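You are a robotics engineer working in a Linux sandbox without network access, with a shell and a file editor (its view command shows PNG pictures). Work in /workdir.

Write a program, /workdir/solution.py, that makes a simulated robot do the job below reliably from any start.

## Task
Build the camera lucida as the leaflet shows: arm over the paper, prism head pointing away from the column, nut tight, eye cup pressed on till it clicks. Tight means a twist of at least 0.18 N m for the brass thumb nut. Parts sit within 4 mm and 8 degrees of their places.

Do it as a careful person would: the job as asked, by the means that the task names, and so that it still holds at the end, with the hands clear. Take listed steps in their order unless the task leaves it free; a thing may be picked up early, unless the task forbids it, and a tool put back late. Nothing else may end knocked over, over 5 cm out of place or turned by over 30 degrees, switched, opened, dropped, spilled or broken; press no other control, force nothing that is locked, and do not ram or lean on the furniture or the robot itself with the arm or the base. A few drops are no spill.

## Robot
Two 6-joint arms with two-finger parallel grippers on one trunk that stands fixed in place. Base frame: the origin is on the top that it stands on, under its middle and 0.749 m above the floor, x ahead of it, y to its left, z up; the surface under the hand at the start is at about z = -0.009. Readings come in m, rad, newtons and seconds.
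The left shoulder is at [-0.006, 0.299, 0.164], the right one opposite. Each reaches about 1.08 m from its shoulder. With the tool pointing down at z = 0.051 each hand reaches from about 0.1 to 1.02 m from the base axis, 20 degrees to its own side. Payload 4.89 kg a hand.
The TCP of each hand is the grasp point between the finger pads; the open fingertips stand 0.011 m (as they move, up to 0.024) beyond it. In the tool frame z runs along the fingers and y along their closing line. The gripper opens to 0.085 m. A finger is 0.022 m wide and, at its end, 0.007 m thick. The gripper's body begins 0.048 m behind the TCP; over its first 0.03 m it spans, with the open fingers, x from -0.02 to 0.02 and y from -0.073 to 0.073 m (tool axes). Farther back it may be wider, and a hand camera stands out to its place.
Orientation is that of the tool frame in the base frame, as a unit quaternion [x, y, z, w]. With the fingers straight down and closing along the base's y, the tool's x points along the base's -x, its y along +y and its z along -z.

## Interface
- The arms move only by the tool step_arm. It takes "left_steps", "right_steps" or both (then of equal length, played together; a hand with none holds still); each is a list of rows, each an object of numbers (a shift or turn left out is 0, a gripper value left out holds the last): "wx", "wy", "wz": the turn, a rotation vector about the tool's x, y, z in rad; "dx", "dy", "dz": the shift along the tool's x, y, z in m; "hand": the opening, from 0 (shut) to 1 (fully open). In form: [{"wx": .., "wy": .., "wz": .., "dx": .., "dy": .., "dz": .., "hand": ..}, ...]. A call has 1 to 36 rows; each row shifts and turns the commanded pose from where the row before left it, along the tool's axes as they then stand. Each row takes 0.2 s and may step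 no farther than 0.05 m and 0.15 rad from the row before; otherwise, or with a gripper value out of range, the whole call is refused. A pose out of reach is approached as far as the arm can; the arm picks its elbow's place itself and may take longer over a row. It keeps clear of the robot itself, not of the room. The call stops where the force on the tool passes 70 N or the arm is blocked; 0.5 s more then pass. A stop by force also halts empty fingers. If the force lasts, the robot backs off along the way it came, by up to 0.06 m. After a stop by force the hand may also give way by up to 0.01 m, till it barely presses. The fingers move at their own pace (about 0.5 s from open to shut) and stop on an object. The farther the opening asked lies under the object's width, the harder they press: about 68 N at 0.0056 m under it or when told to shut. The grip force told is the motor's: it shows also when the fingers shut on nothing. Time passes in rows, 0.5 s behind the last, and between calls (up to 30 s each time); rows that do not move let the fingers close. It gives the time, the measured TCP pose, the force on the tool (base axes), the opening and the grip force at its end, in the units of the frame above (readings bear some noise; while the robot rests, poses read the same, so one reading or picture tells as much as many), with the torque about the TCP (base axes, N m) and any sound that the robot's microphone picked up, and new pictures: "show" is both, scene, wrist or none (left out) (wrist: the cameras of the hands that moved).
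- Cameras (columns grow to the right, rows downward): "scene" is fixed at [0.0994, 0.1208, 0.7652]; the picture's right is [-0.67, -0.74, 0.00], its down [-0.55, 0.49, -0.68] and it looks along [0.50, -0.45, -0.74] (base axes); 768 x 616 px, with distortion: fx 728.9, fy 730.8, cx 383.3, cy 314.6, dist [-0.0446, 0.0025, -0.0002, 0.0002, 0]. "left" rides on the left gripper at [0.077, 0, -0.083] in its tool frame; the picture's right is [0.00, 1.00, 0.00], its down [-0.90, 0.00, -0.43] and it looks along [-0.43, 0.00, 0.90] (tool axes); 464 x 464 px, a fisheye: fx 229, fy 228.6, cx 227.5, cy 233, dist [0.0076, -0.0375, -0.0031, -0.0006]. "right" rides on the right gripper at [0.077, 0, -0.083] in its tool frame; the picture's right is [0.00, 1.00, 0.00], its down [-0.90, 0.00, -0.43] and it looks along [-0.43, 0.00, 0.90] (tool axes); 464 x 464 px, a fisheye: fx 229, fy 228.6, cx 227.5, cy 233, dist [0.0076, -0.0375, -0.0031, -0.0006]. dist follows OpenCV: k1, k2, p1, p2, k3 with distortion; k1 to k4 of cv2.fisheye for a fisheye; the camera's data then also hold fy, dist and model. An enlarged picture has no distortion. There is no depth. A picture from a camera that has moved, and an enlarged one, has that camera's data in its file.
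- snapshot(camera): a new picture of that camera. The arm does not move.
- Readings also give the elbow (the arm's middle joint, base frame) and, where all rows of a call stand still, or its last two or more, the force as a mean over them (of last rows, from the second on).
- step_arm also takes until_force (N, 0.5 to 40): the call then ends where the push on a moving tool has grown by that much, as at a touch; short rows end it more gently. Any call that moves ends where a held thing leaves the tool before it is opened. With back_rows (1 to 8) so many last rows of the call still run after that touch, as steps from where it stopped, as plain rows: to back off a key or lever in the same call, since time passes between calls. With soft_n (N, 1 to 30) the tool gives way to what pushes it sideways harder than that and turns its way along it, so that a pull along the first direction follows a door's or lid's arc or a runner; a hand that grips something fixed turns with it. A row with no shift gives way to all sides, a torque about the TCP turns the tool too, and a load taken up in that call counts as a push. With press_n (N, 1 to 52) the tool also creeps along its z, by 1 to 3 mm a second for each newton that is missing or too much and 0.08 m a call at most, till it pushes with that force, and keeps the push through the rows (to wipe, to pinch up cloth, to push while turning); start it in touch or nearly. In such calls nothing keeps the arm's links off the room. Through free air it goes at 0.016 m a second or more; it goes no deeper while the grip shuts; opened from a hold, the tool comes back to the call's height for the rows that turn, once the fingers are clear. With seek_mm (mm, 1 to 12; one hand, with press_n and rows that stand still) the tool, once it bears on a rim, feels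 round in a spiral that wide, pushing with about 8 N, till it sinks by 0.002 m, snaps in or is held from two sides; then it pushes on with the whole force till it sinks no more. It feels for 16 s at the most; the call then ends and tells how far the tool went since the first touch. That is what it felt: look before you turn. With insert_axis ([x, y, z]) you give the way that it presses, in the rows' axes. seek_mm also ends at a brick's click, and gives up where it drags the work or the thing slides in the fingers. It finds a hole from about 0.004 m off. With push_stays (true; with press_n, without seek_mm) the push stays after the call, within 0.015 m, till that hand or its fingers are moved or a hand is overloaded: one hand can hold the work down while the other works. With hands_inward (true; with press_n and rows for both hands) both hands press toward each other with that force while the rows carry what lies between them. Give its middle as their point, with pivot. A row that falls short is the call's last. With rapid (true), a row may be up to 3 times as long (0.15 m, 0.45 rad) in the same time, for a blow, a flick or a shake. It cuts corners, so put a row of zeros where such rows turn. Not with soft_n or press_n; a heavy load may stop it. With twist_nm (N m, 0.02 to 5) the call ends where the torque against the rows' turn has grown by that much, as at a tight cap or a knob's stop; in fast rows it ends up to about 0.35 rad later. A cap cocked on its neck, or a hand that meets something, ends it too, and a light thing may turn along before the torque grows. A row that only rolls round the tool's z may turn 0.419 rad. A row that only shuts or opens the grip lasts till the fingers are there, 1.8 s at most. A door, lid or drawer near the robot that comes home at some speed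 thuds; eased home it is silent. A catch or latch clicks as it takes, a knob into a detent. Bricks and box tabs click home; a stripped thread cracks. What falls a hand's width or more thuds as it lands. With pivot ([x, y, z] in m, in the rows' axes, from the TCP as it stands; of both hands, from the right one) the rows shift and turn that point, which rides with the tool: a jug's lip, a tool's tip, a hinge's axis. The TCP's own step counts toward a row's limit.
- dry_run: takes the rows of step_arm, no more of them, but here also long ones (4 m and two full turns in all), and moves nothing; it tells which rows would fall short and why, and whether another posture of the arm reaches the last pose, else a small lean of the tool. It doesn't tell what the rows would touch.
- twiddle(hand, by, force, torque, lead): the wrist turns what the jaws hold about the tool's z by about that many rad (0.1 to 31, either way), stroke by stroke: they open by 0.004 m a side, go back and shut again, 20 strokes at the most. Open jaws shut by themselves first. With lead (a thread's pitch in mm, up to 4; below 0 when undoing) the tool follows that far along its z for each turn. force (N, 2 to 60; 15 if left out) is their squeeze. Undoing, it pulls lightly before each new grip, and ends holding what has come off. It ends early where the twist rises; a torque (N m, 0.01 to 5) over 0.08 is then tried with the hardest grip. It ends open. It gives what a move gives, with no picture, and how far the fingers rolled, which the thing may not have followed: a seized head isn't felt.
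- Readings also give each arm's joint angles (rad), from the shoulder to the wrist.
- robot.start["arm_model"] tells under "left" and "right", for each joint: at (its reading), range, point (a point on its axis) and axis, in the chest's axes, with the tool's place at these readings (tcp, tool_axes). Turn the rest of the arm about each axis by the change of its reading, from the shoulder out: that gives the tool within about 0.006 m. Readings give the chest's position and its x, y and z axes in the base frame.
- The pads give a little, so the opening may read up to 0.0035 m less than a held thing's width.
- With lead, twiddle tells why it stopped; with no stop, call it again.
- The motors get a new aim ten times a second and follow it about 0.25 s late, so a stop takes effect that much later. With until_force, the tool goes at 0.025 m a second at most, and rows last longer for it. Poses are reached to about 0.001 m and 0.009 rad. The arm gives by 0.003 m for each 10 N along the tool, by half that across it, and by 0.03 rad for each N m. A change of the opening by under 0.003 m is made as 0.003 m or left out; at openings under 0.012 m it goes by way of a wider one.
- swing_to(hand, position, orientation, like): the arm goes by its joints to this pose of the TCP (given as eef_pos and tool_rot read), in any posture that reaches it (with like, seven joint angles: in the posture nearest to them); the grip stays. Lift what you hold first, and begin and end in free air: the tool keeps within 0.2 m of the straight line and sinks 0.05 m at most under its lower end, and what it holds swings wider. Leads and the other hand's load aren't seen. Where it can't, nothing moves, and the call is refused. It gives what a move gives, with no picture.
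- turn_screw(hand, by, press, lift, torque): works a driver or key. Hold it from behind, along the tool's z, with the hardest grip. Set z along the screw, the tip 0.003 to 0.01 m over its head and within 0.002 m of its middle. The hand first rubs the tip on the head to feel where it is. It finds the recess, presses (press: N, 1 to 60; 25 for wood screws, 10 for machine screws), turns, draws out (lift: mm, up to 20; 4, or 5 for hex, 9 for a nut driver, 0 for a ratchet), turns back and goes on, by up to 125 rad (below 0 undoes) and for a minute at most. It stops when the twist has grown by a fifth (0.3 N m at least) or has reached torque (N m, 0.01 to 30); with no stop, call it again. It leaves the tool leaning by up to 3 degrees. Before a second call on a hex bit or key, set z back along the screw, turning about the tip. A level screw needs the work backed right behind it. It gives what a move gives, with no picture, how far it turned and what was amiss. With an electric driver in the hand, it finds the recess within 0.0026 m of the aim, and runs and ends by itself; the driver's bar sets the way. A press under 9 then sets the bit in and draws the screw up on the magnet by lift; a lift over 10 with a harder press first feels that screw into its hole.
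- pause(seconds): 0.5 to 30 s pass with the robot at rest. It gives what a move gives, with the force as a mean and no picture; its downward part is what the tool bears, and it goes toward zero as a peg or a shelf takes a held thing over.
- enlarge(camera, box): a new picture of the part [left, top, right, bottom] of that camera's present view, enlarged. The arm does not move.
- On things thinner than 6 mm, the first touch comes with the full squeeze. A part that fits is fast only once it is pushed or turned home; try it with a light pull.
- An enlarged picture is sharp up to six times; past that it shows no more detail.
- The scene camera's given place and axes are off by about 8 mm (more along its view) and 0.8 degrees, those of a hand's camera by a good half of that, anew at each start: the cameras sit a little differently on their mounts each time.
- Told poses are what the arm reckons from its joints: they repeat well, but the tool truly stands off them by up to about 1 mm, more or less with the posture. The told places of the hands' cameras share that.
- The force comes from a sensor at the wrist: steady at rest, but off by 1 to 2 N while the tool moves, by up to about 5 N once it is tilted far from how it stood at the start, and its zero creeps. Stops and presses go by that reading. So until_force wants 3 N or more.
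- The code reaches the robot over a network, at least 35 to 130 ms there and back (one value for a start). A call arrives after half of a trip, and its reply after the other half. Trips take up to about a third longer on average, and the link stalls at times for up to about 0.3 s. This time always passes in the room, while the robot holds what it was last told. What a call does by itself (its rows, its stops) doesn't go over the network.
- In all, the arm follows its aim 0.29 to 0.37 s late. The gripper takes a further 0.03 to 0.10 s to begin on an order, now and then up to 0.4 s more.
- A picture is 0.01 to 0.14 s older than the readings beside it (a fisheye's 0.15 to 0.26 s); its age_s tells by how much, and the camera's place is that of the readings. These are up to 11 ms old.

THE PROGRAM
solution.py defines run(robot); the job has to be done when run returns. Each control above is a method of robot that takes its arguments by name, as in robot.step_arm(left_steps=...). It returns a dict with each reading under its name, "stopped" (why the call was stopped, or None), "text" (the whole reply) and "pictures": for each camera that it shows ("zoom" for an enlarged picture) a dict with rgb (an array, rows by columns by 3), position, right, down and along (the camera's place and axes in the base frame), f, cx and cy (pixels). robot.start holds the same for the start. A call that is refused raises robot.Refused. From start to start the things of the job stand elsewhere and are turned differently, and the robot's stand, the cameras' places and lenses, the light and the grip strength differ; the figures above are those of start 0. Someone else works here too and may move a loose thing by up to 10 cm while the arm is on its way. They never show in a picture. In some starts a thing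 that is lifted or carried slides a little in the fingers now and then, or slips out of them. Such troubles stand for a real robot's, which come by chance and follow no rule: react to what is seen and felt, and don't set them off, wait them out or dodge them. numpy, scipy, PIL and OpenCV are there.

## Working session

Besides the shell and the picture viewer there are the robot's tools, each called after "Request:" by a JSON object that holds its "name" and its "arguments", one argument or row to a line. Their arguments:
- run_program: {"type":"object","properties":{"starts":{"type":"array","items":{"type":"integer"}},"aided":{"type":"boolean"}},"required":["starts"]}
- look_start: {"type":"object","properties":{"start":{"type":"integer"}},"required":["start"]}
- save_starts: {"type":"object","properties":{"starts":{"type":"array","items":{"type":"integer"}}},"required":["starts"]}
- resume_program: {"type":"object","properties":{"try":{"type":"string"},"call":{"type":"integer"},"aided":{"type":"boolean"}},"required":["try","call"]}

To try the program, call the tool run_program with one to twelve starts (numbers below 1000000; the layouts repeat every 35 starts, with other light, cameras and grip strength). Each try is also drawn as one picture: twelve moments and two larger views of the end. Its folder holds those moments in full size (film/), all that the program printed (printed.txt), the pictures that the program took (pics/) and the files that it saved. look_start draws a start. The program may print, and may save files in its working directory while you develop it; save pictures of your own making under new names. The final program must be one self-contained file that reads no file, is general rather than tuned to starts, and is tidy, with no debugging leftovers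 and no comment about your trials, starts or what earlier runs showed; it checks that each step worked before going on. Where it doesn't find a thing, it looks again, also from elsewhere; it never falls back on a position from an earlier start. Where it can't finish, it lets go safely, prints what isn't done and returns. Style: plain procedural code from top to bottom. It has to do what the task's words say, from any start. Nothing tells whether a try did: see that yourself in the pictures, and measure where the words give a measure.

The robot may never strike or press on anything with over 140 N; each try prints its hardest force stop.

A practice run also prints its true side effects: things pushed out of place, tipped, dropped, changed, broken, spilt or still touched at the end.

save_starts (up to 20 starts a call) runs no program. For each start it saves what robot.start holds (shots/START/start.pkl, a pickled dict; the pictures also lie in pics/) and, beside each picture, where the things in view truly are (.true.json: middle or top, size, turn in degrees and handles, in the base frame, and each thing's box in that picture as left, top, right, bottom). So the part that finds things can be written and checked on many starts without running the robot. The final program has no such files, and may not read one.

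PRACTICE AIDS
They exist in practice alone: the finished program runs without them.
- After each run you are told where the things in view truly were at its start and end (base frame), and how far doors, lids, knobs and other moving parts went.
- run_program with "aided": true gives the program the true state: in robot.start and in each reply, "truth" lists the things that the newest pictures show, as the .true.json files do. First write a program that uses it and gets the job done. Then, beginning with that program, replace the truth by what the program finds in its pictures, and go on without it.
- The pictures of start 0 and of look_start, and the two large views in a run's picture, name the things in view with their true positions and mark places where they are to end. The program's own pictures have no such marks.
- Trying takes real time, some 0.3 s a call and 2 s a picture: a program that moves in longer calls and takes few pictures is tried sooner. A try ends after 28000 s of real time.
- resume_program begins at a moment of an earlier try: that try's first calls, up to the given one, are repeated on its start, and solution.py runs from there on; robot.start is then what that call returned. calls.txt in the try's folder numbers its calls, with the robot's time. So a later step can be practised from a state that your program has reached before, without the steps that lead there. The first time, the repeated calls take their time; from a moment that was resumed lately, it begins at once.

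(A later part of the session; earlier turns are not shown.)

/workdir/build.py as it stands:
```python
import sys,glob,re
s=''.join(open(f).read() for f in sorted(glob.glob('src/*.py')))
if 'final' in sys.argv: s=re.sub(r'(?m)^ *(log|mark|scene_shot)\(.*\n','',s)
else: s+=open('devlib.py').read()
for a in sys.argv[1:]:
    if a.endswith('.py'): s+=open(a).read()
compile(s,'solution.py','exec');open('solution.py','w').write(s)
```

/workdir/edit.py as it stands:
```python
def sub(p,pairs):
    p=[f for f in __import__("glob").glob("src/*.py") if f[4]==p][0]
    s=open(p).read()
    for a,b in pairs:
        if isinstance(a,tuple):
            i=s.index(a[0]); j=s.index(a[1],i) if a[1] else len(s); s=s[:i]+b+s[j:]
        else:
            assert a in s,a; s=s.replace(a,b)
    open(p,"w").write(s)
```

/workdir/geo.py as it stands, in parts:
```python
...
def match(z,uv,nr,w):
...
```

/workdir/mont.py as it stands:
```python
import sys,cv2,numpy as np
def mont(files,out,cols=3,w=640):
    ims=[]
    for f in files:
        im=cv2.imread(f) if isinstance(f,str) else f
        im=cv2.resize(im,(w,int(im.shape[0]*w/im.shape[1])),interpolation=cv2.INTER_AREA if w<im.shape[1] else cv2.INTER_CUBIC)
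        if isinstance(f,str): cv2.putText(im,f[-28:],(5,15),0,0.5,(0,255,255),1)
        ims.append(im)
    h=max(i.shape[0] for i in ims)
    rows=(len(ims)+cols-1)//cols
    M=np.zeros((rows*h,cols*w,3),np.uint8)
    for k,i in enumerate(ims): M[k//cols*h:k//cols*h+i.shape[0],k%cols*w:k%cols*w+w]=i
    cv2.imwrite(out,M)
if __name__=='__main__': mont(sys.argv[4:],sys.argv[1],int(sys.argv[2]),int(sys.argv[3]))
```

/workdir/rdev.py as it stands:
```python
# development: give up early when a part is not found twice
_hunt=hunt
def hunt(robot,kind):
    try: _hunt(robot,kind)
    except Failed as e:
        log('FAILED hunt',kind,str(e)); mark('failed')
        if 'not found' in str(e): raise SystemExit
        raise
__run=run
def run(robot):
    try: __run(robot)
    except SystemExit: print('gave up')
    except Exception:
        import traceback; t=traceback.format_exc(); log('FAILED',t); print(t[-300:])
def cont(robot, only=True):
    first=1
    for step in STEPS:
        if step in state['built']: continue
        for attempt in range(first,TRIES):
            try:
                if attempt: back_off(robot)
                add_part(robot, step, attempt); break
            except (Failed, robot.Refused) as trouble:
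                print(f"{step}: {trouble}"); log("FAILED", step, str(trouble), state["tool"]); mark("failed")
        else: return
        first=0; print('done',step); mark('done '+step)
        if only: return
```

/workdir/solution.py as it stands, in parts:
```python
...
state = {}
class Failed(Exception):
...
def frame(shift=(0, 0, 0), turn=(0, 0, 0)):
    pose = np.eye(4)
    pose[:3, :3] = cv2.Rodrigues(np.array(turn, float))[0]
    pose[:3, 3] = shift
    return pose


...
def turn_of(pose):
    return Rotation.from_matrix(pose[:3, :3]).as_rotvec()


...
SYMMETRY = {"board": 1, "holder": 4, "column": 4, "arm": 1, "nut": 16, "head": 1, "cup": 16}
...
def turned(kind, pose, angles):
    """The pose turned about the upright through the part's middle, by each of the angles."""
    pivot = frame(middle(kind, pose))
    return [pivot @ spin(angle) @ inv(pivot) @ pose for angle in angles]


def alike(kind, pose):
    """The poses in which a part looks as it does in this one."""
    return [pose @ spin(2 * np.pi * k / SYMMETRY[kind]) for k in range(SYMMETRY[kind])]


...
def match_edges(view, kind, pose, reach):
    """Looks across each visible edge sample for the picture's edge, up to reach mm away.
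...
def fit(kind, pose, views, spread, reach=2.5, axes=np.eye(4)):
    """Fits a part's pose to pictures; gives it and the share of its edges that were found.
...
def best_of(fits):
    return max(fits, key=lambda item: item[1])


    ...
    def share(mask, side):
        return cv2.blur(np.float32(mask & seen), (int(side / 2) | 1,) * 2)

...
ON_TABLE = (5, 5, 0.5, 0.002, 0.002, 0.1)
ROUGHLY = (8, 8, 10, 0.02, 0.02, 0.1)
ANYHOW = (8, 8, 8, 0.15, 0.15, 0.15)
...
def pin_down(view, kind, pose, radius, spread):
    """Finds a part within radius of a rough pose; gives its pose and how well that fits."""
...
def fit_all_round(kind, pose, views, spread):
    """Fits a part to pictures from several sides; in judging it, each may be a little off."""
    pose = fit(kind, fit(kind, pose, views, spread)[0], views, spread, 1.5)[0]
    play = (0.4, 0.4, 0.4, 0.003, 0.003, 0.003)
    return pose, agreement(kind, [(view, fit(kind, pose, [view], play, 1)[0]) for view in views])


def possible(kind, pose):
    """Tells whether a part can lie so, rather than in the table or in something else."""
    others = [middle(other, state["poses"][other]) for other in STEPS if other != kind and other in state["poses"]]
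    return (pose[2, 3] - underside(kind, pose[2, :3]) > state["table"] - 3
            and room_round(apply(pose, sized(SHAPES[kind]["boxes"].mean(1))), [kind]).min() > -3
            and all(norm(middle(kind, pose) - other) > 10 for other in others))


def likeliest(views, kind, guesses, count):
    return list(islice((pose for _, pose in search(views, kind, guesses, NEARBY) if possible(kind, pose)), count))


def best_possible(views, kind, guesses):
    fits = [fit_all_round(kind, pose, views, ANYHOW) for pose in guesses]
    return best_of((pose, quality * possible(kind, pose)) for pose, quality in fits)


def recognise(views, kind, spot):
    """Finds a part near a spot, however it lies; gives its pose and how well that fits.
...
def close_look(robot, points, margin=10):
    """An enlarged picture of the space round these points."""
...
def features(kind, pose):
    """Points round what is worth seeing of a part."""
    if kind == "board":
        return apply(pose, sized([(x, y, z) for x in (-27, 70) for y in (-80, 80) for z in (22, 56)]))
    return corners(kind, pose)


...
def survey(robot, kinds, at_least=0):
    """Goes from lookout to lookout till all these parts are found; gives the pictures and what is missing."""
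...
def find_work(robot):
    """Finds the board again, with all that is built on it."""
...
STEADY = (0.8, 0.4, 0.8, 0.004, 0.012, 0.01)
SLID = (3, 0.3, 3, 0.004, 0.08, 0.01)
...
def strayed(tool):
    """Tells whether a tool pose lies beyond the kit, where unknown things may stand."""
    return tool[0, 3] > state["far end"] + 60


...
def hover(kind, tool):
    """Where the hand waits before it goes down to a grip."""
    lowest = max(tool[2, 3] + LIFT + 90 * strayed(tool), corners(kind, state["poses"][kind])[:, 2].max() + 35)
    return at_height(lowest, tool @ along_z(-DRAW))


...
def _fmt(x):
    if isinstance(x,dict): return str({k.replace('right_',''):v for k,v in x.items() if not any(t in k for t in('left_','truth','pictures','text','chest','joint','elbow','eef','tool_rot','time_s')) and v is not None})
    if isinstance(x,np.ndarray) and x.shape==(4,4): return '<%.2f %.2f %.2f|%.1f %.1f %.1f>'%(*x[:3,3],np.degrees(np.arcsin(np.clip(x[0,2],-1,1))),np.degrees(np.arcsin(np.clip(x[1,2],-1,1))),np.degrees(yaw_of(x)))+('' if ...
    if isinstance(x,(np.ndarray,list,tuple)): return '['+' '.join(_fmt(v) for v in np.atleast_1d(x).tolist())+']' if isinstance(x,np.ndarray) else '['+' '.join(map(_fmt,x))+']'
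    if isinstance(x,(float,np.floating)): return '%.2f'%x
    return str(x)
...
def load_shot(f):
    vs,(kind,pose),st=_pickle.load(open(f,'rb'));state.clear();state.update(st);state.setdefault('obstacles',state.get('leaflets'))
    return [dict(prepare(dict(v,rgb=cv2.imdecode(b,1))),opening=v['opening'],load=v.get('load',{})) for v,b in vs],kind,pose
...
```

```bash
cd /workdir && W=170 ./lg 034_start34 "DROP|hunt|plan col|FAILED|holder|  !" 14; W=170 ./lg 034_start29 "DROP|hunt|plan col|FAILED|holder|  !" 14; python3 mont.py m1.png 3 520 runs/034_start32/o043.jpg runs/034_start33/o061.jpg runs/034_start33/o064.jpg runs/034_start34/o152.jpg runs/034_start30/o056.jpg runs/034_start30/o131.jpg; python3 mont.py m2.png 1 1560 runs/034_start33/o066.jpg
```

```text
c7 t9 spot holder 0.72 <292.86 -104.07 -12.27|-0.2 -0.4 9.0>  #2
c9 t9 spot holder 0.58 <354.04 -93.61 -13.20|0.0 -0.4 8.9>  #4
c14 t15 spot holder 0.60 <284.49 -125.48 7.70|0.3 -0.2 9.4>  #6
c19 t21 spot holder 0.89 <808.41 -285.06 -6.01|-0.1 0.4 74.1>  #8
c53 t72 spot holder 0.55 <294.14 -97.10 -8.00|-0.0 -0.0 9.1>  #17
c61 t81 spot holder 0.57 <282.58 -106.76 -7.91|0.0 -0.0 9.1>  #22
c66 t86 spot holder 0.93 <811.72 -278.30 -8.71|0.0 0.0 73.9>  #24
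c90 t119 plan column depth 33.72 up [0.00 0.00 1.00] grip [0 0 103] width 23.80 10 tool <810.13 -278.84 116.84|0.1 0.0 163.6>v roll 0.30 
c102 t145 DROP column <565.60 -161.30 198.30|-4.1 2.8 -165.1>v 
c103 t146 FAILED column it slipped out of the fingers <565.60 -161.30 198.20|-3.6 2.7 -165.1>v 
c147 t217 hunt column [588.86 -174.52 -8.00] 0.87 <584.73 -172.14 54.84|-7.0 -73.2 -96.4>v  #36
c179 t307 plan column depth 33.72 up [0.00 0.00 1.00] grip [0 0 64] width 13.98 10 tool <575.61 -245.42 50.22|5.1 45.0 -97.4>v roll -1.77 
c245 t432 FAILED arm it has been moved <735.42 -115.09 62.62|-0.0 -0.0 -130.2>v 
c286 t498 hunt arm [764.59 -98.61 -8.00] 0.45 <788.66 -151.77 19.25|-2.7 6.1 47.2>v  #54
c7 t10 spot holder 0.86 <634.24 -424.39 -10.89|-0.1 -0.2 5.3>  #2
c47 t68 spot holder 0.94 <637.99 -425.42 -3.55|0.0 -0.0 5.5>  #11
c81 t106 plan column depth 32.71 up [0.00 0.00 1.00] grip [0 0 103] width 23.09 10 tool <637.14 -425.55 119.41|0.0 0.0 -174.7>v roll -0.34 
c89 t126   ! {'stopped': 'stopped in row 5 (right hand): the held thing left the tool; the commanded pose is now the measured one'} 
c89 t126 FAILED column it slipped out of the fingers <637.10 -425.80 168.40|0.2 0.2 -174.6>v 
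c107 t151 plan column depth 32.71 up [0.00 0.00 1.00] grip [0 0 103] width 23.09 10 tool <636.56 -426.57 119.65|-0.0 0.0 -174.6>v roll -0.34 
c119 t174 DROP column <629.60 -426.80 202.80|-2.6 -11.1 -175.0>v 
c120 t175   ! {'heard': 'thud'} 
c120 t175 FAILED column it slipped out of the fingers <629.60 -426.70 202.60|-2.5 -11.3 -175.0>v 
c163 t242 hunt column [638.32 -441.85 -2.92] 0.32 <680.24 -465.17 8.47|-80.4 -2.9 37.7>  #34
c176 t298 hunt column [684.32 -385.85 -2.92] 0.82 <677.01 -389.69 20.48|-42.3 47.0 132.7>v  #35
c208 t369 plan column depth 32.71 up [0.00 -0.00 1.00] grip [0 0 64] width 13.56 10 tool <628.71 -336.92 27.54|23.7 -26.1 132.7>v roll 0.83 
c278 t488 DROP arm <615.40 -358.20 134.30|5.5 7.1 128.6>v 
c279 t490 FAILED arm it slipped out of the fingers <614.70 -357.30 134.40|5.5 7.1 128.6>v 
```

View /workdir/m1.png

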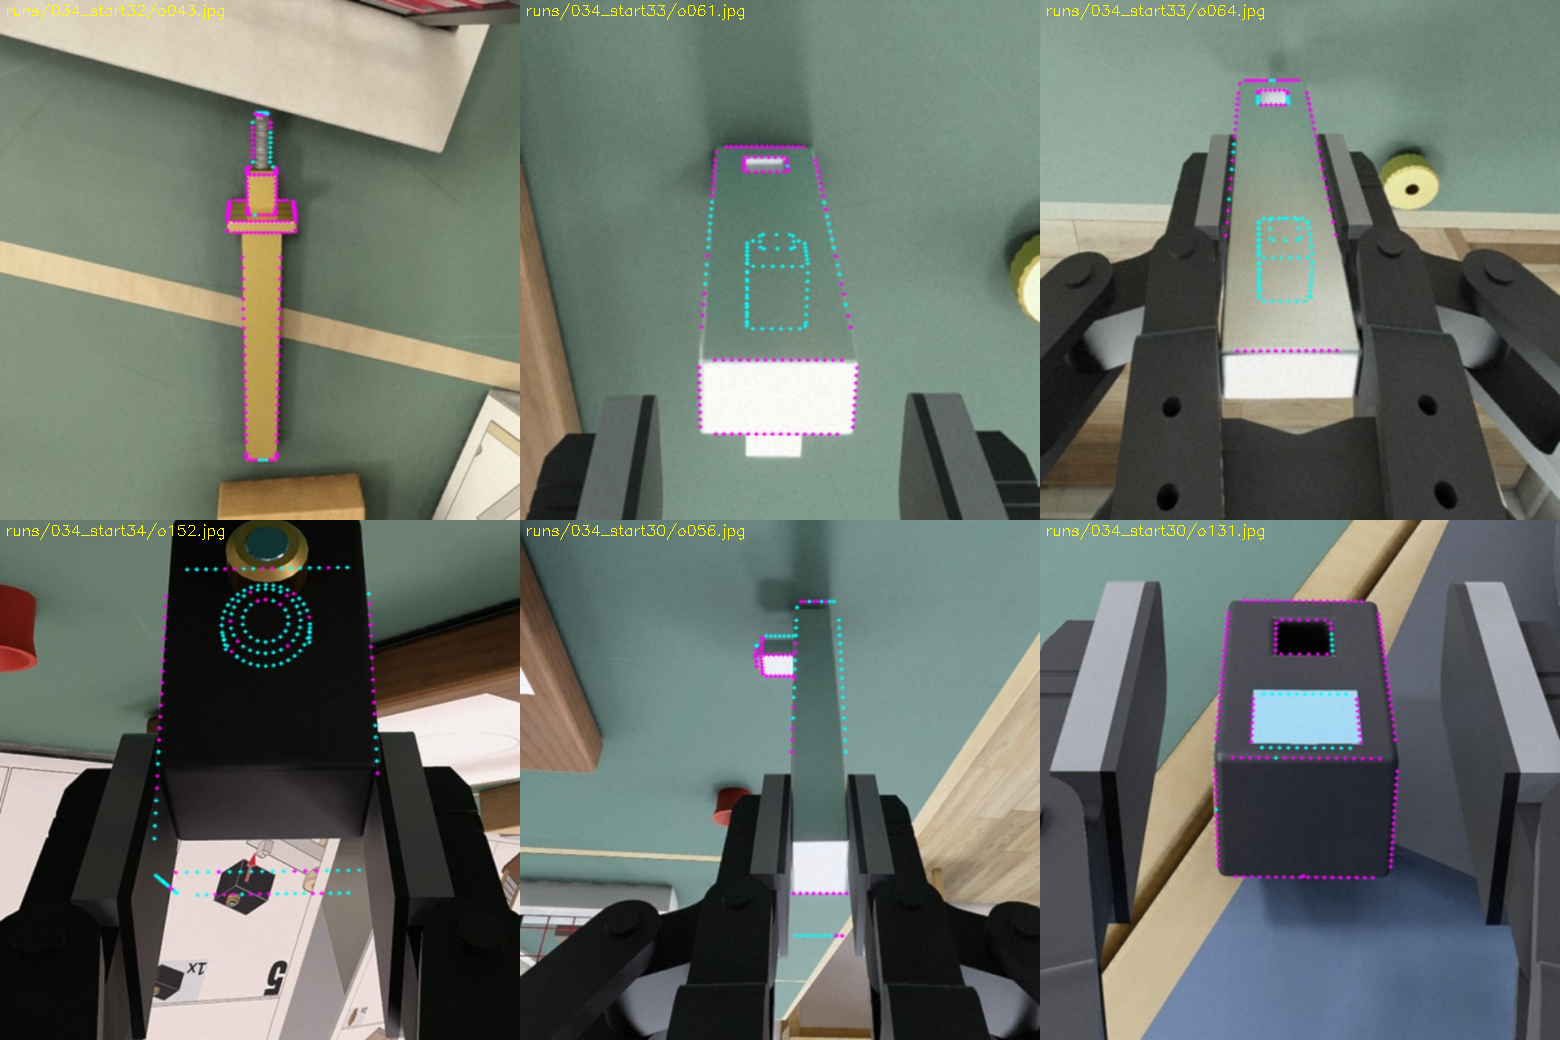

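View /workdir/m2.png

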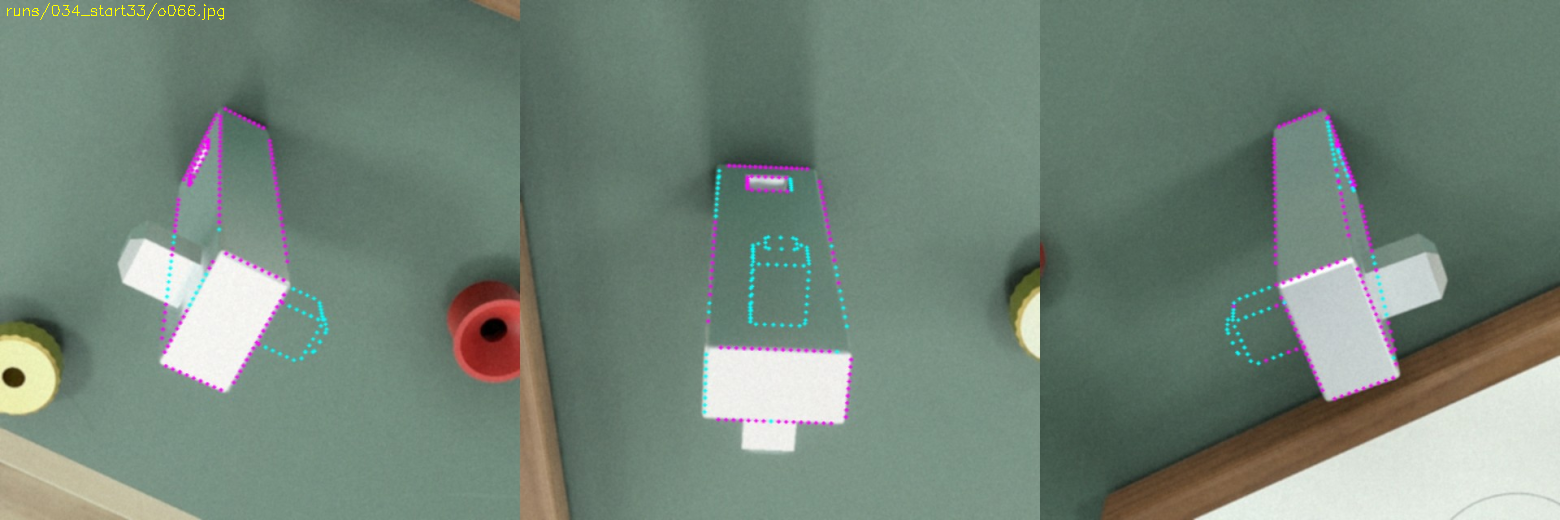

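```bash
cd /workdir && W=190 ./lg 034_start33 " arm|recogn" 75 | sed -n '8,26p;50,75p'; W=190 ./lg 034_start34 "DROP|hunt|plan|FAILED|holder|  !|drag" 32 | tail -19
```

```text
c213 t392 MARK arm 
c234 t432 examine arm 0.89 <677.51 -322.49 -4.89|0.2 0.2 -25.1> change <0.80 0.26 -0.16|0.1 0.2 -0.2>  #40
c234 t432 seated? arm <-119.15 -48.88 -124.10|-0.1 -0.0 147.9> 
c236 t432 plan arm depth 28.17 up [0.00 0.00 1.00] grip [34 0 7.50] width 24.02 10 tool <706.05 -335.73 20.79|-0.2 -0.2 154.9>v roll 0.36 
c240 t442 still there arm 0.98 [-0.05 0.10 0.10]  #41
c243 t448 hold arm 0.96 0.96 opening 24.00 54.10 change <0.22 0.24 0.15|-0.1 0.0 -0.2>  #42
c245 t450 hold arm 0.94 0.94 opening 24.00 53.90 change <-0.08 0.08 0.09|-0.0 0.0 0.1>  #43
c249 t460 DROP arm <544.70 -385.20 210.10|2.4 10.8 14.5>v 
c250 t462 FAILED arm it slipped out of the fingers <544.70 -385.20 210.10|2.4 10.8 14.5>v 
c273 t496 examine arm 0.27 <563.71 -386.32 120.18|1.8 4.7 -172.2> change <1.88 0.71 0.64|-2.3 -4.4 0.8>  #44
c297 t538 recognise 0.35 0.86 
c297 t538 hunt arm [434.90 -289.92 -4.73] 0.86 <451.45 -256.53 12.83|0.9 -14.0 -119.2>v  #50
c310 t595 examine arm 0.87 <451.39 -256.69 13.05|1.2 -13.6 -119.3>v change <0.21 -0.05 -0.18|-0.5 -0.1 0.1>  #51
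c330 t627 seated? arm <98.29 -141.44 -105.98|0.5 13.5 54.0>v 
c332 t627 plan arm depth 0 up [1.00 0.00 0.00] grip [34 0 7.50] width 24.02 10 tool <432.06 -289.02 28.67|14.9 12.9 -115.2>v roll -1.27 
c337 t645 still there arm 0.89 [0.35 0.40 -0.40]  #55
c340 t651 hold arm 0.89 0.89 opening 24.00 47.50 change <-0.42 0.27 0.75|0.3 0.1 -0.7>  #56
c342 t654 hold arm 0.72 0.72 opening 24.00 47.70 change <-0.09 0.07 0.11|-0.0 0.0 -0.0>  #57
c346 t663 hold arm 0.71 0.71 opening 24.00 47.10 change <-0.05 -0.00 0.04|0.1 0.1 -0.0>  #58
c449 t861 hold arm 0.44 0.44 opening 25.20 78.20 change <-0.06 -0.12 0.12|0.0 -0.1 -0.1>  #74
c452 t867 FAILED arm the fingers did not take it properly <463.20 -263.50 116.40|0.1 0.1 -179.4>v 
c468 t893 examine arm 0.66 <469.49 -263.20 8.22|-88.4 -1.6 -57.3> change <-0.01 -0.43 0.07|-0.0 -1.1 0.1>  #75
c468 t893 seated? arm <81.09 -132.85 -110.87|84.8 -5.2 110.0> 
c470 t893 plan arm depth 0 up [1.00 0.00 0.00] grip [34 0 7.50] width 24.02 10 tool <471.17 -263.19 54.50|-30.0 -0.8 -178.4>v roll 0.02 
c474 t904 still there arm 0.62 [-0.10 -0.08 0.23]  #76
c477 t913 hold arm 0.63 0.48 opening 24.00 47.40 change <4.39 0.34 3.26|-10.2 -0.1 -0.3>  #77
c479 t916 hold arm 0.56 0.56 opening 24.00 47.30 change <0.02 0.06 -0.08|-0.0 -0.0 0.0>  #78
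c483 t924 hold arm 0.57 0.57 opening 24.00 47.80 change <0.65 0.01 0.73|0.5 -0.0 -0.2>  #79
c485 t926 hold arm 0.56 0.56 opening 24.00 47.00 change <-0.02 -0.01 0.09|0.0 -0.0 0.0>  #80
c501 t954 examine arm 0.34 <457.24 -254.30 7.65|2.3 -87.7 2.0>v change <-0.29 -2.00 5.05|-0.0 -0.7 -1.9>  #81
c525 t994 recognise 0.35 0.92 
c525 t994 hunt arm [454.10 -216.72 -4.73] 0.92 <456.83 -254.92 10.39|-0.8 8.7 91.3>v  #85
c538 t1051 examine arm 0.93 <457.02 -255.01 10.70|-0.4 8.8 91.4>v change <-0.04 0.18 -0.32|0.0 0.5 -0.1>  #86
c557 t1082 seated? arm <91.52 -142.40 -108.99|-0.8 -8.8 -95.6>v 
c559 t1082 plan arm depth 0 up [1.00 0.00 0.00] grip [34 0 7.50] width 24.02 10 tool <456.14 -216.70 24.66|0.3 -21.2 91.4>v roll 1.93 
c563 t1091 still there arm 0.82 [-0.27 0.50 0.24]  #90
c566 t1098 hold arm 0.86 0.86 opening 24.00 47.60 change <0.00 0.29 -0.32|0.5 0.0 -0.3>  #91
c568 t1101 hold arm 0.81 0.81 opening 24.00 47.40 change <-0.07 0.09 0.12|0.0 0.1 -0.1>  #92
c573 t1112 hold arm 0.83 0.83 opening 24.00 48.00 change <-0.01 0.03 0.09|-0.1 0.1 -0.0>  #93
c575 t1114 hold arm 0.85 0.85 opening 24.00 47.50 change <-0.01 0.06 0.02|-0.0 0.0 -0.1>  #94
c591 t1145 examine arm 0.87 <468.57 -263.35 8.48|-89.6 -0.4 -94.9>v change <0.55 -0.62 0.37|-0.0 -0.4 -0.1>  #95
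c591 t1145 seated? arm <81.06 -132.72 -111.20|83.4 -6.6 43.3>v 
c592 t1145 dry right hand would fall short: row 9, 10 (row 9: the arm would meet the robot's body; short by 0.039 m and 0.0 r 
c593 t1145 dry right hand would fall short: row 12, 13, 14, 15 (row 12: the arm would meet the robot's body; short by 0.048 m 
c594 t1145 dry right hand would fall short: row 9 (row 9: the arm would meet the robot's body; short by 0.028 m and 0.0 rad;  
c245 t432 FAILED arm it has been moved <735.42 -115.09 62.62|-0.0 -0.0 -130.2>v 
c286 t498 hunt arm [764.59 -98.61 -8.00] 0.45 <788.66 -151.77 19.25|-2.7 6.1 47.2>v  #54
c299 t555 hunt arm [832.59 -116.61 -8.00] 0.91 <801.04 -147.03 -7.44|-0.1 -0.0 45.7>  #55
c333 t645 plan arm depth 30.25 up [-0.00 0.00 1.00] grip [34 0 7.50] width 25.79 10 tool <825.07 -122.99 17.41|-0.4 0.1 -134.2>v roll -0.59 
c346 t676 DROP arm <603.10 -183.40 213.00|-5.0 -6.2 120.3>v 
c347 t678   ! {'heard': 'thud'} 
c347 t678 FAILED arm it slipped out of the fingers <603.20 -183.30 213.00|-5.1 -6.2 120.4>v 
c394 t751 hunt arm [765.73 -215.13 -8.00] 0.91 <800.85 -195.75 -7.71|0.2 0.0 -155.9>  #69
c428 t841 plan arm depth 30.25 up [0.00 -0.00 1.00] grip [34 0 7.50] width 25.79 10 tool <759.39 -214.35 19.50|27.0 11.9 -156.1>v roll -0.33 
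c491 t945 plan nut depth 15.37 up [-0.01 0.00 1.00] grip [0 0 10] width 25.79 10 tool <339.89 -162.12 18.60|-0.2 0.2 -150.0>v roll -0.14 
c503 t969 DROP nut <451.60 -160.90 110.00|-3.1 -7.3 -112.0>v 
c504 t970 FAILED nut it slipped out of the fingers <451.60 -160.90 109.80|-3.1 -7.3 -112.0>v 
c553 t1039 hunt nut [410.14 -210.34 -8.00] 0.81 <408.97 -205.49 8.29|-0.1 0.3 -179.9>v  #93
c590 t1106 plan nut depth 0 up [1.00 0.00 0.00] grip [-5 0 8] width 25.79 10 tool <403.09 -208.05 19.53|27.5 11.2 -157.5>v roll -0.23 
c636 t1171 plan nut depth 0 up [1.00 0.00 -0.01] grip [0 0 10] width 25.79 10 tool <357.32 -253.46 21.90|0.2 0.3 -120.3>v roll -0.94 
c672 t1246 plan nut depth 15.37 up [-0.01 -0.00 1.00] grip [0 0 10] width 25.79 10 tool <483.41 -404.19 18.29|-38.2 -20.3 -150.6>v roll -0.43 
c778 t1586 plan head depth 13.89 up [0.00 0.00 1.00] grip [-2 0 13.50] width 29.75 10 tool <368.73 -397.53 22.34|-0.7 0.6 159.1>v roll -0.01 
c790 t1611 DROP head <474.50 -317.80 226.40|-5.2 0.1 131.0>v 
c791 t1613   ! {'heard': 'thud'} 
```

```bash
cd /workdir && grep -E "^c3(4[6-9]|5.|6[0-4]) " runs/034_start33/log.txt | cut -c1-200; python3 mont.py m1.png 4 400 runs/034_start33/o05{5,6,7,9}.jpg; python3 mont.py m2.png 1 1300 runs/034_start33/o051.jpg runs/034_start33/o060.jpg
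```

```text
c346 t663 hold arm 0.71 0.71 opening 24.00 47.10 change <-0.05 -0.00 0.04|0.1 0.1 -0.0>  #58
c348 t665 hold arm 0.83 0.83 opening 24.00 47.50 change <0.04 -0.01 -0.06|-0.0 0.0 0.0>  #59
c349 t668 down -0.42 <-0.42 -0.22 -0.13|-0.0 0.1 -0.1> [-1.10 3.10 0.00] 
c364 t696 examine arm 0.67 <468.96 -263.06 8.41|-89.3 -0.7 -44.8> change <0.48 -0.34 -0.02|0.1 -0.7 -0.1>  #60
c364 t696 seated? arm <81.60 -133.05 -110.67|83.9 -6.1 115.0> 
```

View /workdir/m1.png

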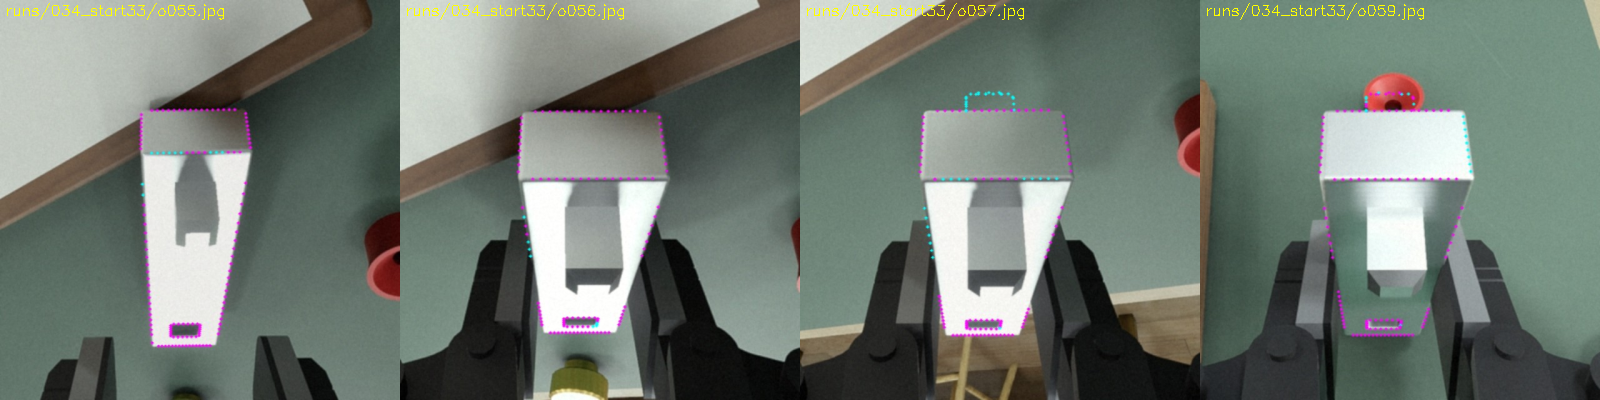

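View /workdir/m2.png

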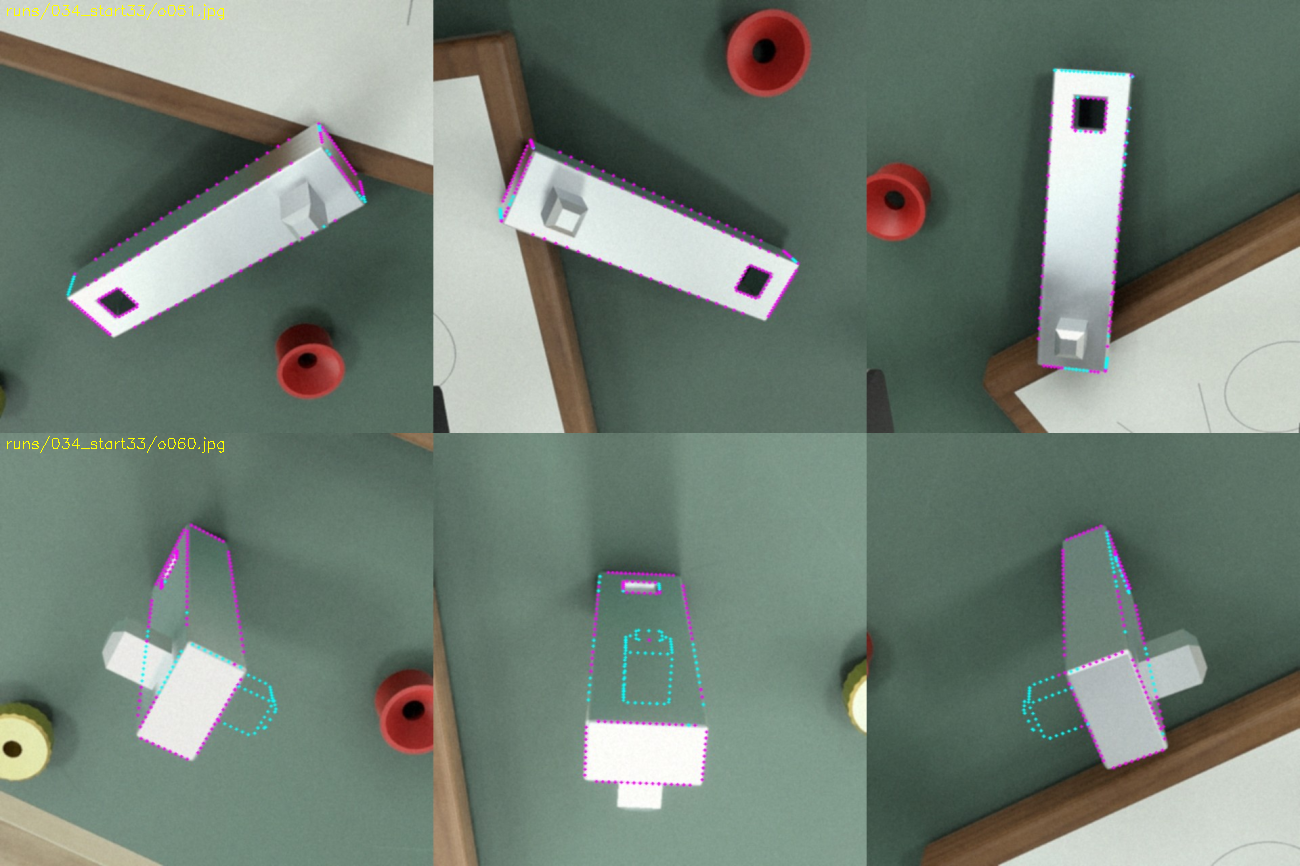

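```bash
cd /workdir && python3 - <<'E'
from edit import sub
sub('b',[(('def best_possible(','def recognise('),'''def weighed(views, kind, guess):
    """Fits a guess; gives the pose, the evidence for it, which grows with each edge found, and their share."""
    pose, quality = fit_all_round(kind, guess, views, ANYHOW)
    quality *= possible(kind, pose)
    edges = sum(len(match_edges(view, kind, pose, 1)[0]) for view in views)
    return pose, quality + max(quality - 0.45, 0) * edges, quality


'''),
('''    chance, best = np.random.default_rng(0), (None, 0)
''','''    chance, best = np.random.default_rng(0), (None, 0, 0)
'''),
(('        pose = best_possible(views, kind, likely)[0]','        guesses = []'),'''        pose = best_of(weighed(views, kind, guess) for guess in likely)[0]
        overturned = [pose @ turn for turn in turnovers if possible(kind, pose @ turn)]
        best = best_of([best] + [weighed(views, kind, guess) for guess in [pose] + overturned])
        log("recognise", wobble, best[1], best[2])
        if best[2] > 0.78 or not wobble:
            break
'''),
('''        likely = likeliest(views, kind, guesses, 16) or likely
    return best
''','''        likely = likeliest(views, kind, guesses, 16) or likely
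    return best[0], best[2]
''')])
sub('d',[('''        close = close_look(robot, features(kind, rough))
        pose, quality = best_of(pin_down(close, kind, way, 15, ON_TABLE if state["calibrated"] else ROUGHLY)
                                for way in turned(kind, rough, (0, np.pi)[:1 + (SYMMETRY[kind] == 1)]))
        log("spot", kind, quality, pose, shot=([close], kind, pose))
''','''        pose, quality = best_of(pin_down(close_look(robot, features(kind, way)), kind, way, 15, spread)
                                for way in turned(kind, rough, (0, np.pi) if SYMMETRY[kind] == 1 else (0,)))
        log("spot", kind, quality, pose)
'''),
('''    for rough in [state["poses"]["holder"]''','''    spread = ON_TABLE if state["calibrated"] else ROUGHLY
    for rough in [state["poses"]["holder"]'''),
('''        hunt(robot, kind)
        find_work(robot)
''','''        hunt(robot, kind)
''')])
sub('e',[('''    if not again:
        state["before"], _ = survey(robot, [], 3)
    elif state["held"]:
        find_work(robot)
''','''    if again:
        find_work(robot)
    else:
        state["before"], _ = survey(robot, [], 3)
'''),
(('def allowed(','def hover('),'''def allowed(tool):
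    """Rules out grips like one that has failed, and a hand that sticks out toward unknown things."""
    if any(norm(turn_of(inv(other) @ tool)) < 0.5 and norm((other - tool)[:3, 3]) < 12 for other in state["barred"]):
        return False
    return not strayed(tool) or tool[0, 0] < 0.5 and (tool[2, 2] < -0.95 or tool[0, 2] > 3 * abs(tool[1, 2]))


'''),
(('    pose, quality = steady = fit(','    if quality > 0.5:'),'''    pose, quality = fit(kind, tool @ state["hold"], [view], STEADY, 1.5, tool)
    for doubtful, gain, far in ((0.86, 0.06, 4), (0.62, 0.15, 16)):
        if quality < doubtful:
            slides = product(range(-far, far + 1, 4), range(0, far + 5, 4), (0, -0.15, 0.15))
            slid = best_of(fit(kind, tool @ frame((x, 0, z), (0, tilt, 0)) @ state["hold"], [view], SLID, axes=tool)
                           for x, z, tilt in slides)
            if slid[1] > quality + gain:
                pose, quality = fit(kind, slid[0], [view], SLID, 1.2, tool)
    log("hold", kind, quality, "opening", state["opening"], state["reply"]["right_grip_force"], "change", inv(tool) @ pose @ inv(state["hold"]), shot=([view], kind, pose))
''')])
E
python3 build.py rdev.py
cat > trec.py <<'E'
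import sys,glob,re,time
exec(open('solution.py').read())
def log(*a,**k): pass
items=[]
for f in sorted(glob.glob('runs/03*/log.txt')+glob.glob('runs/025*/log.txt')):
    for l in open(f):
        m=re.match(r'c\d+ t\d+ hunt (\w+) \[(.*?)\] (0\.\d+) .*#(\d+)',l)
        if m and float(m[3])>.6: items.append((f[:-7]+'o%03d.pkl'%int(m[4]),np.array(m[2].split(),float),float(m[3])))
for f,place,q in items[int(sys.argv[1])::2]:
    vs,kind,pose=load_shot(f);t=time.time()
    p,q2=recognise(vs,kind,place)
    d=min(norm(turn_of(inv(w)@p)) for w in alike(kind,pose))
    print(f[5:],kind,q,round(q2,2),'%.0fs'%(time.time()-t),'DIFF '+_fmt(pose)+_fmt(p) if d>.25 or norm((p-pose)[:3,3])>2 else '',flush=True)
E
timeout 560 python3 trec.py 0 > /tmp/r0.txt & timeout 560 python3 trec.py 1 > /tmp/r1.txt; wait; cat /tmp/r0.txt /tmp/r1.txt | wc -l; grep -h DIFF /tmp/r?.txt; cat thold.py
```

```text
44
025_start20/o091.pkl nut 0.63 0.76 62s DIFF <361.09 -267.70 17.89|-28.5 61.1 28.6>v<352.87 -255.23 13.37|29.2 -58.9 33.7>
025_start18/o088.pkl nut 0.68 0.76 49s DIFF <413.17 -300.41 -9.87|-0.8 -0.5 -6.4><412.95 -300.55 10.04|0.2 0.3 -174.3>v
025_start20/o085.pkl nut 0.62 0.6 62s DIFF <399.19 -334.73 23.84|-60.4 -29.5 -60.3><374.53 -328.61 29.37|57.2 28.1 138.1>
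import sys,glob,re
exec(open('solution.py').read())
def log(*a,**k): pass
for d in sys.argv[1:]:
    prev=None
    for l in open(d+'/log.txt'):
        if ' plan ' in l: prev=None
        m=re.search(r' hold (\w+) ([\d.]+).*#(\d+)',l)
        if not m: continue
        vs,kind,pose=load_shot('%s/o%03d.pkl'%(d,int(m[3])))
        state['reply']={'right_grip_force':0};close_look=lambda *a: vs[0]
        if prev is not None: state['hold']=prev
        h0=state['hold']
        see_hold(None);prev=state['hold']
        new=vs[0]['tool']@state['hold'];dd=inv(pose)@new
        q=agreement(kind,[(vs[0],new)])
        if norm(dd[:3,3])>.5 or q<.75: print(d[5:],m[3],kind,m[2],'%.2f -> %.2f'%(agreement(kind,[(vs[0],pose)]),q),_fmt(dd),'step',_fmt(inv(h0)@prev))
```

```bash
cd /workdir && cat /tmp/r?.txt | sort | awk '{printf "%s %s %s %s %s; ", substr($1,1,16),$2,$3,$4,$5}'; echo; sed -i "s/sorted(glob.glob('runs.03\*.log.txt')+glob.glob('runs.025\*.log.txt'))/sorted(glob.glob(sys.argv[2]+'\/log.txt'))/" trec.py; timeout 560 python3 trec.py 0 'runs/034_start3[2-4]' > /tmp/r0.txt & timeout 560 python3 trec.py 1 'runs/034_start3[2-4]' > /tmp/r1.txt; wait; cat /tmp/r?.txt | sort
```

```text
025_start15/o027 column 0.78 0.76 59s; 025_start15/o044 arm 0.92 0.92 33s; 025_start15/o063 nut 0.91 0.87 13s; 025_start16/o029 column 0.8 0.79 9s; 025_start16/o048 arm 0.79 0.79 32s; 025_start16/o067 nut 0.88 0.83 12s; 025_start16/o076 nut 0.91 0.9 13s; 025_start17/o031 column 0.78 0.78 64s; 025_start17/o039 column 0.85 0.85 10s; 025_start17/o056 arm 0.94 0.94 32s; 025_start17/o066 arm 0.92 0.92 34s; 025_start17/o077 arm 0.88 0.9 34s; 025_start17/o088 arm 0.91 0.9 33s; 025_start17/o109 nut 0.94 0.93 13s; 025_start17/o123 nut 0.87 0.89 13s; 025_start17/o149 head 0.88 0.87 24s; 025_start18/o024 column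 0.79 0.77 55s; 025_start18/o058 arm 0.79 0.79 30s; 025_start18/o069 arm 0.79 0.79 29s; 025_start18/o088 nut 0.68 0.76 49s; 025_start20/o035 column 0.85 0.85 7s; 025_start20/o062 arm 0.89 0.9 29s; 025_start20/o071 arm 0.89 0.89 29s; 025_start20/o085 nut 0.62 0.6 62s; 025_start20/o091 nut 0.63 0.76 62s; 030_start18/o004 nut 0.79 0.77 48s; 030_start18/o014 nut 0.73 0.72 48s; 031_start16/o073 head 0.86 0.85 20s; 031_start19/o047 nut 0.89 0.89 11s; 031_start20/o044 arm 0.86 0.86 31s; 031_start21/o043 nut 0.9 0.89 11s; 034_start29/o035 column 0.82 0.82 10s; 034_start29/o059 arm 0.91 0.92 28s; 034_start29/o080 nut 0.95 0.95 11s; 034_start29/o090 nut 0.96 0.95 8s; 034_start29/o121 head 0.87 0.88 21s; 034_start29/o132 head 0.89 0.89 20s; 034_start29/o149 head 0.81 0.81 18s; 034_start29/o177 cup 0.84 0.83 7s; 034_start29/o189 cup 0.95 0.95 6s; 034_start30/o027 column 0.83 0.83 8s; 034_start30/o078 nut 0.92 0.92 8s; 034_start30/o124 head 0.86 0.86 13s; 034_start31/o029 column 0.83 0.82 8s; 
034_start32/o035.pkl column 0.63 0.62 58s DIFF <657.10 -389.20 6.78|74.8 15.2 64.5>v<660.47 -389.23 9.68|74.8 15.1 100.6>v
034_start32/o039.pkl column 0.83 0.81 9s 
034_start32/o066.pkl arm 0.88 0.88 32s 
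034_start32/o085.pkl arm 0.9 0.9 28s 
034_start32/o107.pkl nut 0.92 0.92 11s 
034_start32/o134.pkl head 0.88 0.87 22s 
034_start32/o145.pkl head 0.78 0.78 20s 
034_start33/o028.pkl column 0.87 0.87 8s 
034_start33/o050.pkl arm 0.86 0.83 33s DIFF <451.45 -256.53 12.83|0.9 -14.0 -119.2>v<451.73 -259.87 -0.42|-1.2 14.1 -119.3>
034_start33/o085.pkl arm 0.92 0.93 33s 
034_start33/o121.pkl nut 0.72 0.72 53s 
034_start33/o165.pkl head 0.9 0.9 24s 
034_start33/o188.pkl cup 0.96 0.95 5s 
034_start34/o036.pkl column 0.87 0.87 51s 
034_start34/o055.pkl arm 0.91 0.91 29s 
034_start34/o069.pkl arm 0.91 0.91 31s 
034_start34/o093.pkl nut 0.81 0.8 7s 
034_start34/o137.pkl head 0.79 0.78 59s 
034_start34/o156.pkl head 0.77 0.77 95s 
034_start34/o190.pkl cup 0.98 0.98 10s 
```

```bash
cd /workdir && timeout 560 python3 thold.py runs/034_start3{0,4} | cut -c1-160 & timeout 560 python3 thold.py runs/034_start{29,31,32} | cut -c1-160; wait
```

```text
034_start29 140 head 0.71 0.70 -> 0.72 <-0.01 0.05 0.00|0.0 -0.0 -0.2> step <1.33 0.25 -0.47|-1.7 0.2 0.1>
034_start29 141 head 0.72 0.72 -> 0.72 <-0.04 0.02 0.00|0.0 0.0 -0.1> step <0.01 0.03 -0.04|-0.0 -0.0 -0.0>
034_start29 157 head 0.85 0.87 -> 0.88 <0.09 0.04 -0.50|0.9 -0.0 -0.2> step <0.39 0.63 -0.54|0.9 0.0 -0.2>
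034_start31 162 cup 0.72 0.72 -> 0.72 <-0.01 0.00 -0.00|0.0 0.0 -0.0> step <-0.33 0.02 -0.03|-0.2 -0.4 0.3>
034_start31 163 cup 0.68 0.68 -> 0.68 <-0.01 -0.00 -0.00|0.0 -0.0 0.0> step <-0.12 0.00 -0.03|-0.0 -0.1 0.1>
034_start32 47 column 0.94 0.95 -> 0.90 <0.82 -0.03 0.72|0.0 0.0 -0.0> step <1.62 -0.06 -0.32|0.6 0.1 0.0>
034_start32 48 column 0.83 0.83 -> 0.91 <-3.93 0.03 -2.77|0.5 -0.0 -0.0> step <-2.34 0.08 -4.53|2.1 -0.1 0.0>
034_start32 50 column 0.88 0.88 -> 0.94 <-3.98 0.03 -2.68|0.5 -0.0 -0.0> step <0.15 0.00 -0.08|-0.1 0.0 0.0>
034_start32 114 nut 0.80 0.80 -> 0.79 <-0.38 -0.00 0.36|0.4 -0.0 0.0> step <-0.08 0.16 -0.31|-0.2 -0.0 -0.0>
034_start32 155 head 0.81 0.80 -> 0.80 <0.12 -14.74 -0.22|0.3 -3.2 -0.1> step <0.12 -7.45 0.46|0.1 0.6 -0.1>
034_start32 156 head 0.81 0.81 -> 0.88 <0.22 -14.36 -0.22|0.4 -3.3 -0.1> step <0.13 0.41 -0.05|0.1 -0.1 -0.0>
034_start30 56 arm 0.54 0.54 -> 0.58 <1.61 2.89 0.20|-0.0 0.0 -1.1> step <6.60 5.14 0.26|0.1 0.2 5.2>
034_start30 57 arm 0.81 0.81 -> 0.79 <0.82 0.94 -0.05|-0.1 -0.1 -0.3> step <10.68 2.25 0.03|-0.4 0.2 8.8>
034_start30 134 head 0.73 0.74 -> 0.73 <0.00 0.00 -0.00|0.0 -0.0 -0.0> step <-0.43 -0.95 0.08|-0.2 0.0 0.3>
034_start30 135 head 0.73 0.73 -> 0.74 <-0.00 -0.01 0.00|0.0 -0.0 -0.0> step <0.11 -0.49 0.17|-0.1 -0.2 0.1>
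034_start30 136 head 0.74 0.74 -> 0.74 <0.00 -0.00 0.00|0.0 -0.0 -0.0> step <-0.05 0.18 0.05|0.1 -0.5 -0.2>
034_start30 137 head 0.73 0.73 -> 0.73 <0.00 -0.01 0.00|0.0 0.0 0.0> step <-0.01 0.05 -0.02|-0.0 -0.1 -0.0>
034_start34 102 nut 0.74 0.73 -> 0.72 <-0.03 0.00 0.01|0.0 0.0 0.0> step <-0.12 0.01 0.05|0.1 -0.1 -0.1>
034_start34 103 nut 0.73 0.73 -> 0.73 <0.00 0.00 0.00|-0.0 0.0 0.0> step <0.00 -0.00 -0.01|-0.1 -0.0 -0.0>
034_start34 145 head 0.77 0.78 -> 0.77 <2.00 0.82 -0.35|-0.1 -0.0 -1.2> step <2.13 0.42 0.13|-0.1 -0.1 -0.3>
034_start34 147 head 0.82 0.82 -> 0.79 <-2.87 -1.29 0.49|0.0 -0.1 1.9> step <0.02 -0.03 0.05|-0.1 0.0 0.0>
034_start34 152 head 0.33 0.34 -> 0.89 <7.59 0.16 -1.67|10.9 -0.3 0.1> step <14.78 0.13 -1.20|13.9 -0.3 0.2>
034_start34 153 head 0.32 0.36 -> 0.86 <7.48 0.21 -2.86|15.7 -0.1 0.5> step <-0.01 0.03 0.01|0.1 -0.1 0.1>
```

```bash
cd /workdir && grep -E -A3 "#(15[3-6]|4[6-9]|50)$" runs/034_start32/log.txt | grep -E "hold|down|examine (head|col)|FAIL|seek" | cut -c1-200;  grep -E -A2 "#(14[3-7])$" runs/034_start34/log.txt | grep -E "hold|down|examine (head|col)|FAIL|seek" | cut -c1-200; python3 mont.py m1.png 3 520 runs/034_start32/o{154,155,048}.jpg runs/034_start34/o14{5,7}.jpg runs/034_start30/o057.jpg
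```

```text
c272 t622 hold column 0.93 0.93 opening 12.70 54.80 change <0.89 -0.28 -0.30|-0.1 0.0 -0.0>  #46
c274 t626 hold column 0.94 0.59 opening 12.70 54.70 change <0.47 0.01 1.59|0.5 0.0 -0.0>  #47
c279 t636 hold column 0.83 0.43 opening 12.70 54.60 change <-0.53 -0.01 4.43|1.7 0.0 0.0>  #48
c282 t638 hold column 0.88 0.88 opening 12.70 55.00 change <0.20 0.02 0.09|-0.1 -0.0 -0.0>  #50
c283 t640 down 34.06 <-0.17 0.40 34.06|-0.6 -0.0 0.2> [0.20 2.00 0.00] 
c284 t642 down 33.99 <-0.46 0.29 33.98|-0.4 -0.1 0.1> [0.10 1.30 0.00] 
c1023 t2110 hold head 0.85 0.70 opening 40.90 53.90 change <-4.79 0.21 8.97|-1.7 0.0 0.0>  #153
c1025 t2113 hold head 0.81 0.81 opening 40.90 53.90 change <0.06 -0.05 -0.11|-0.0 -0.0 -0.0>  #154
c1030 t2129 hold head 0.81 0.72 opening 40.90 53.50 change <2.33 0.04 -7.25|3.8 0.1 0.1>  #155
c1032 t2132 hold head 0.81 0.81 opening 40.90 53.80 change <-0.00 -0.03 -0.03|-0.0 0.0 0.0>  #156
c1033 t2134 down -1.78 <-0.18 -1.78 0.11|-0.1 -0.2 0.0> [-2.00 -2.20 1.80] 
c1049 t2165 examine head 0.80 <621.57 -301.10 8.99|2.7 87.2 177.3> change <-0.06 0.03 0.01|0.1 -0.4 -0.0>  #157
c903 t1845 hold head 0.77 0.62 opening 27.50 50.20 change <-0.74 0.48 -0.47|1.0 0.0 0.1>  #145
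c905 t1848 hold head 0.84 0.84 opening 27.50 50.10 change <0.38 0.11 -0.44|0.1 0.1 -0.1>  #146
c909 t1857 hold head 0.82 0.79 opening 27.50 50.30 change <-1.08 -0.43 2.72|-1.8 0.1 -0.1>  #147
c911 t1860 hold head 0.84 0.84 opening 27.50 50.50 change <-0.03 0.05 0.08|-0.1 0.0 -0.0>  #148
c912 t1863 down -1.22 <1.22 -0.20 -0.68|-0.0 0.1 -0.1> [0.80 1.30 -0.30] 
```

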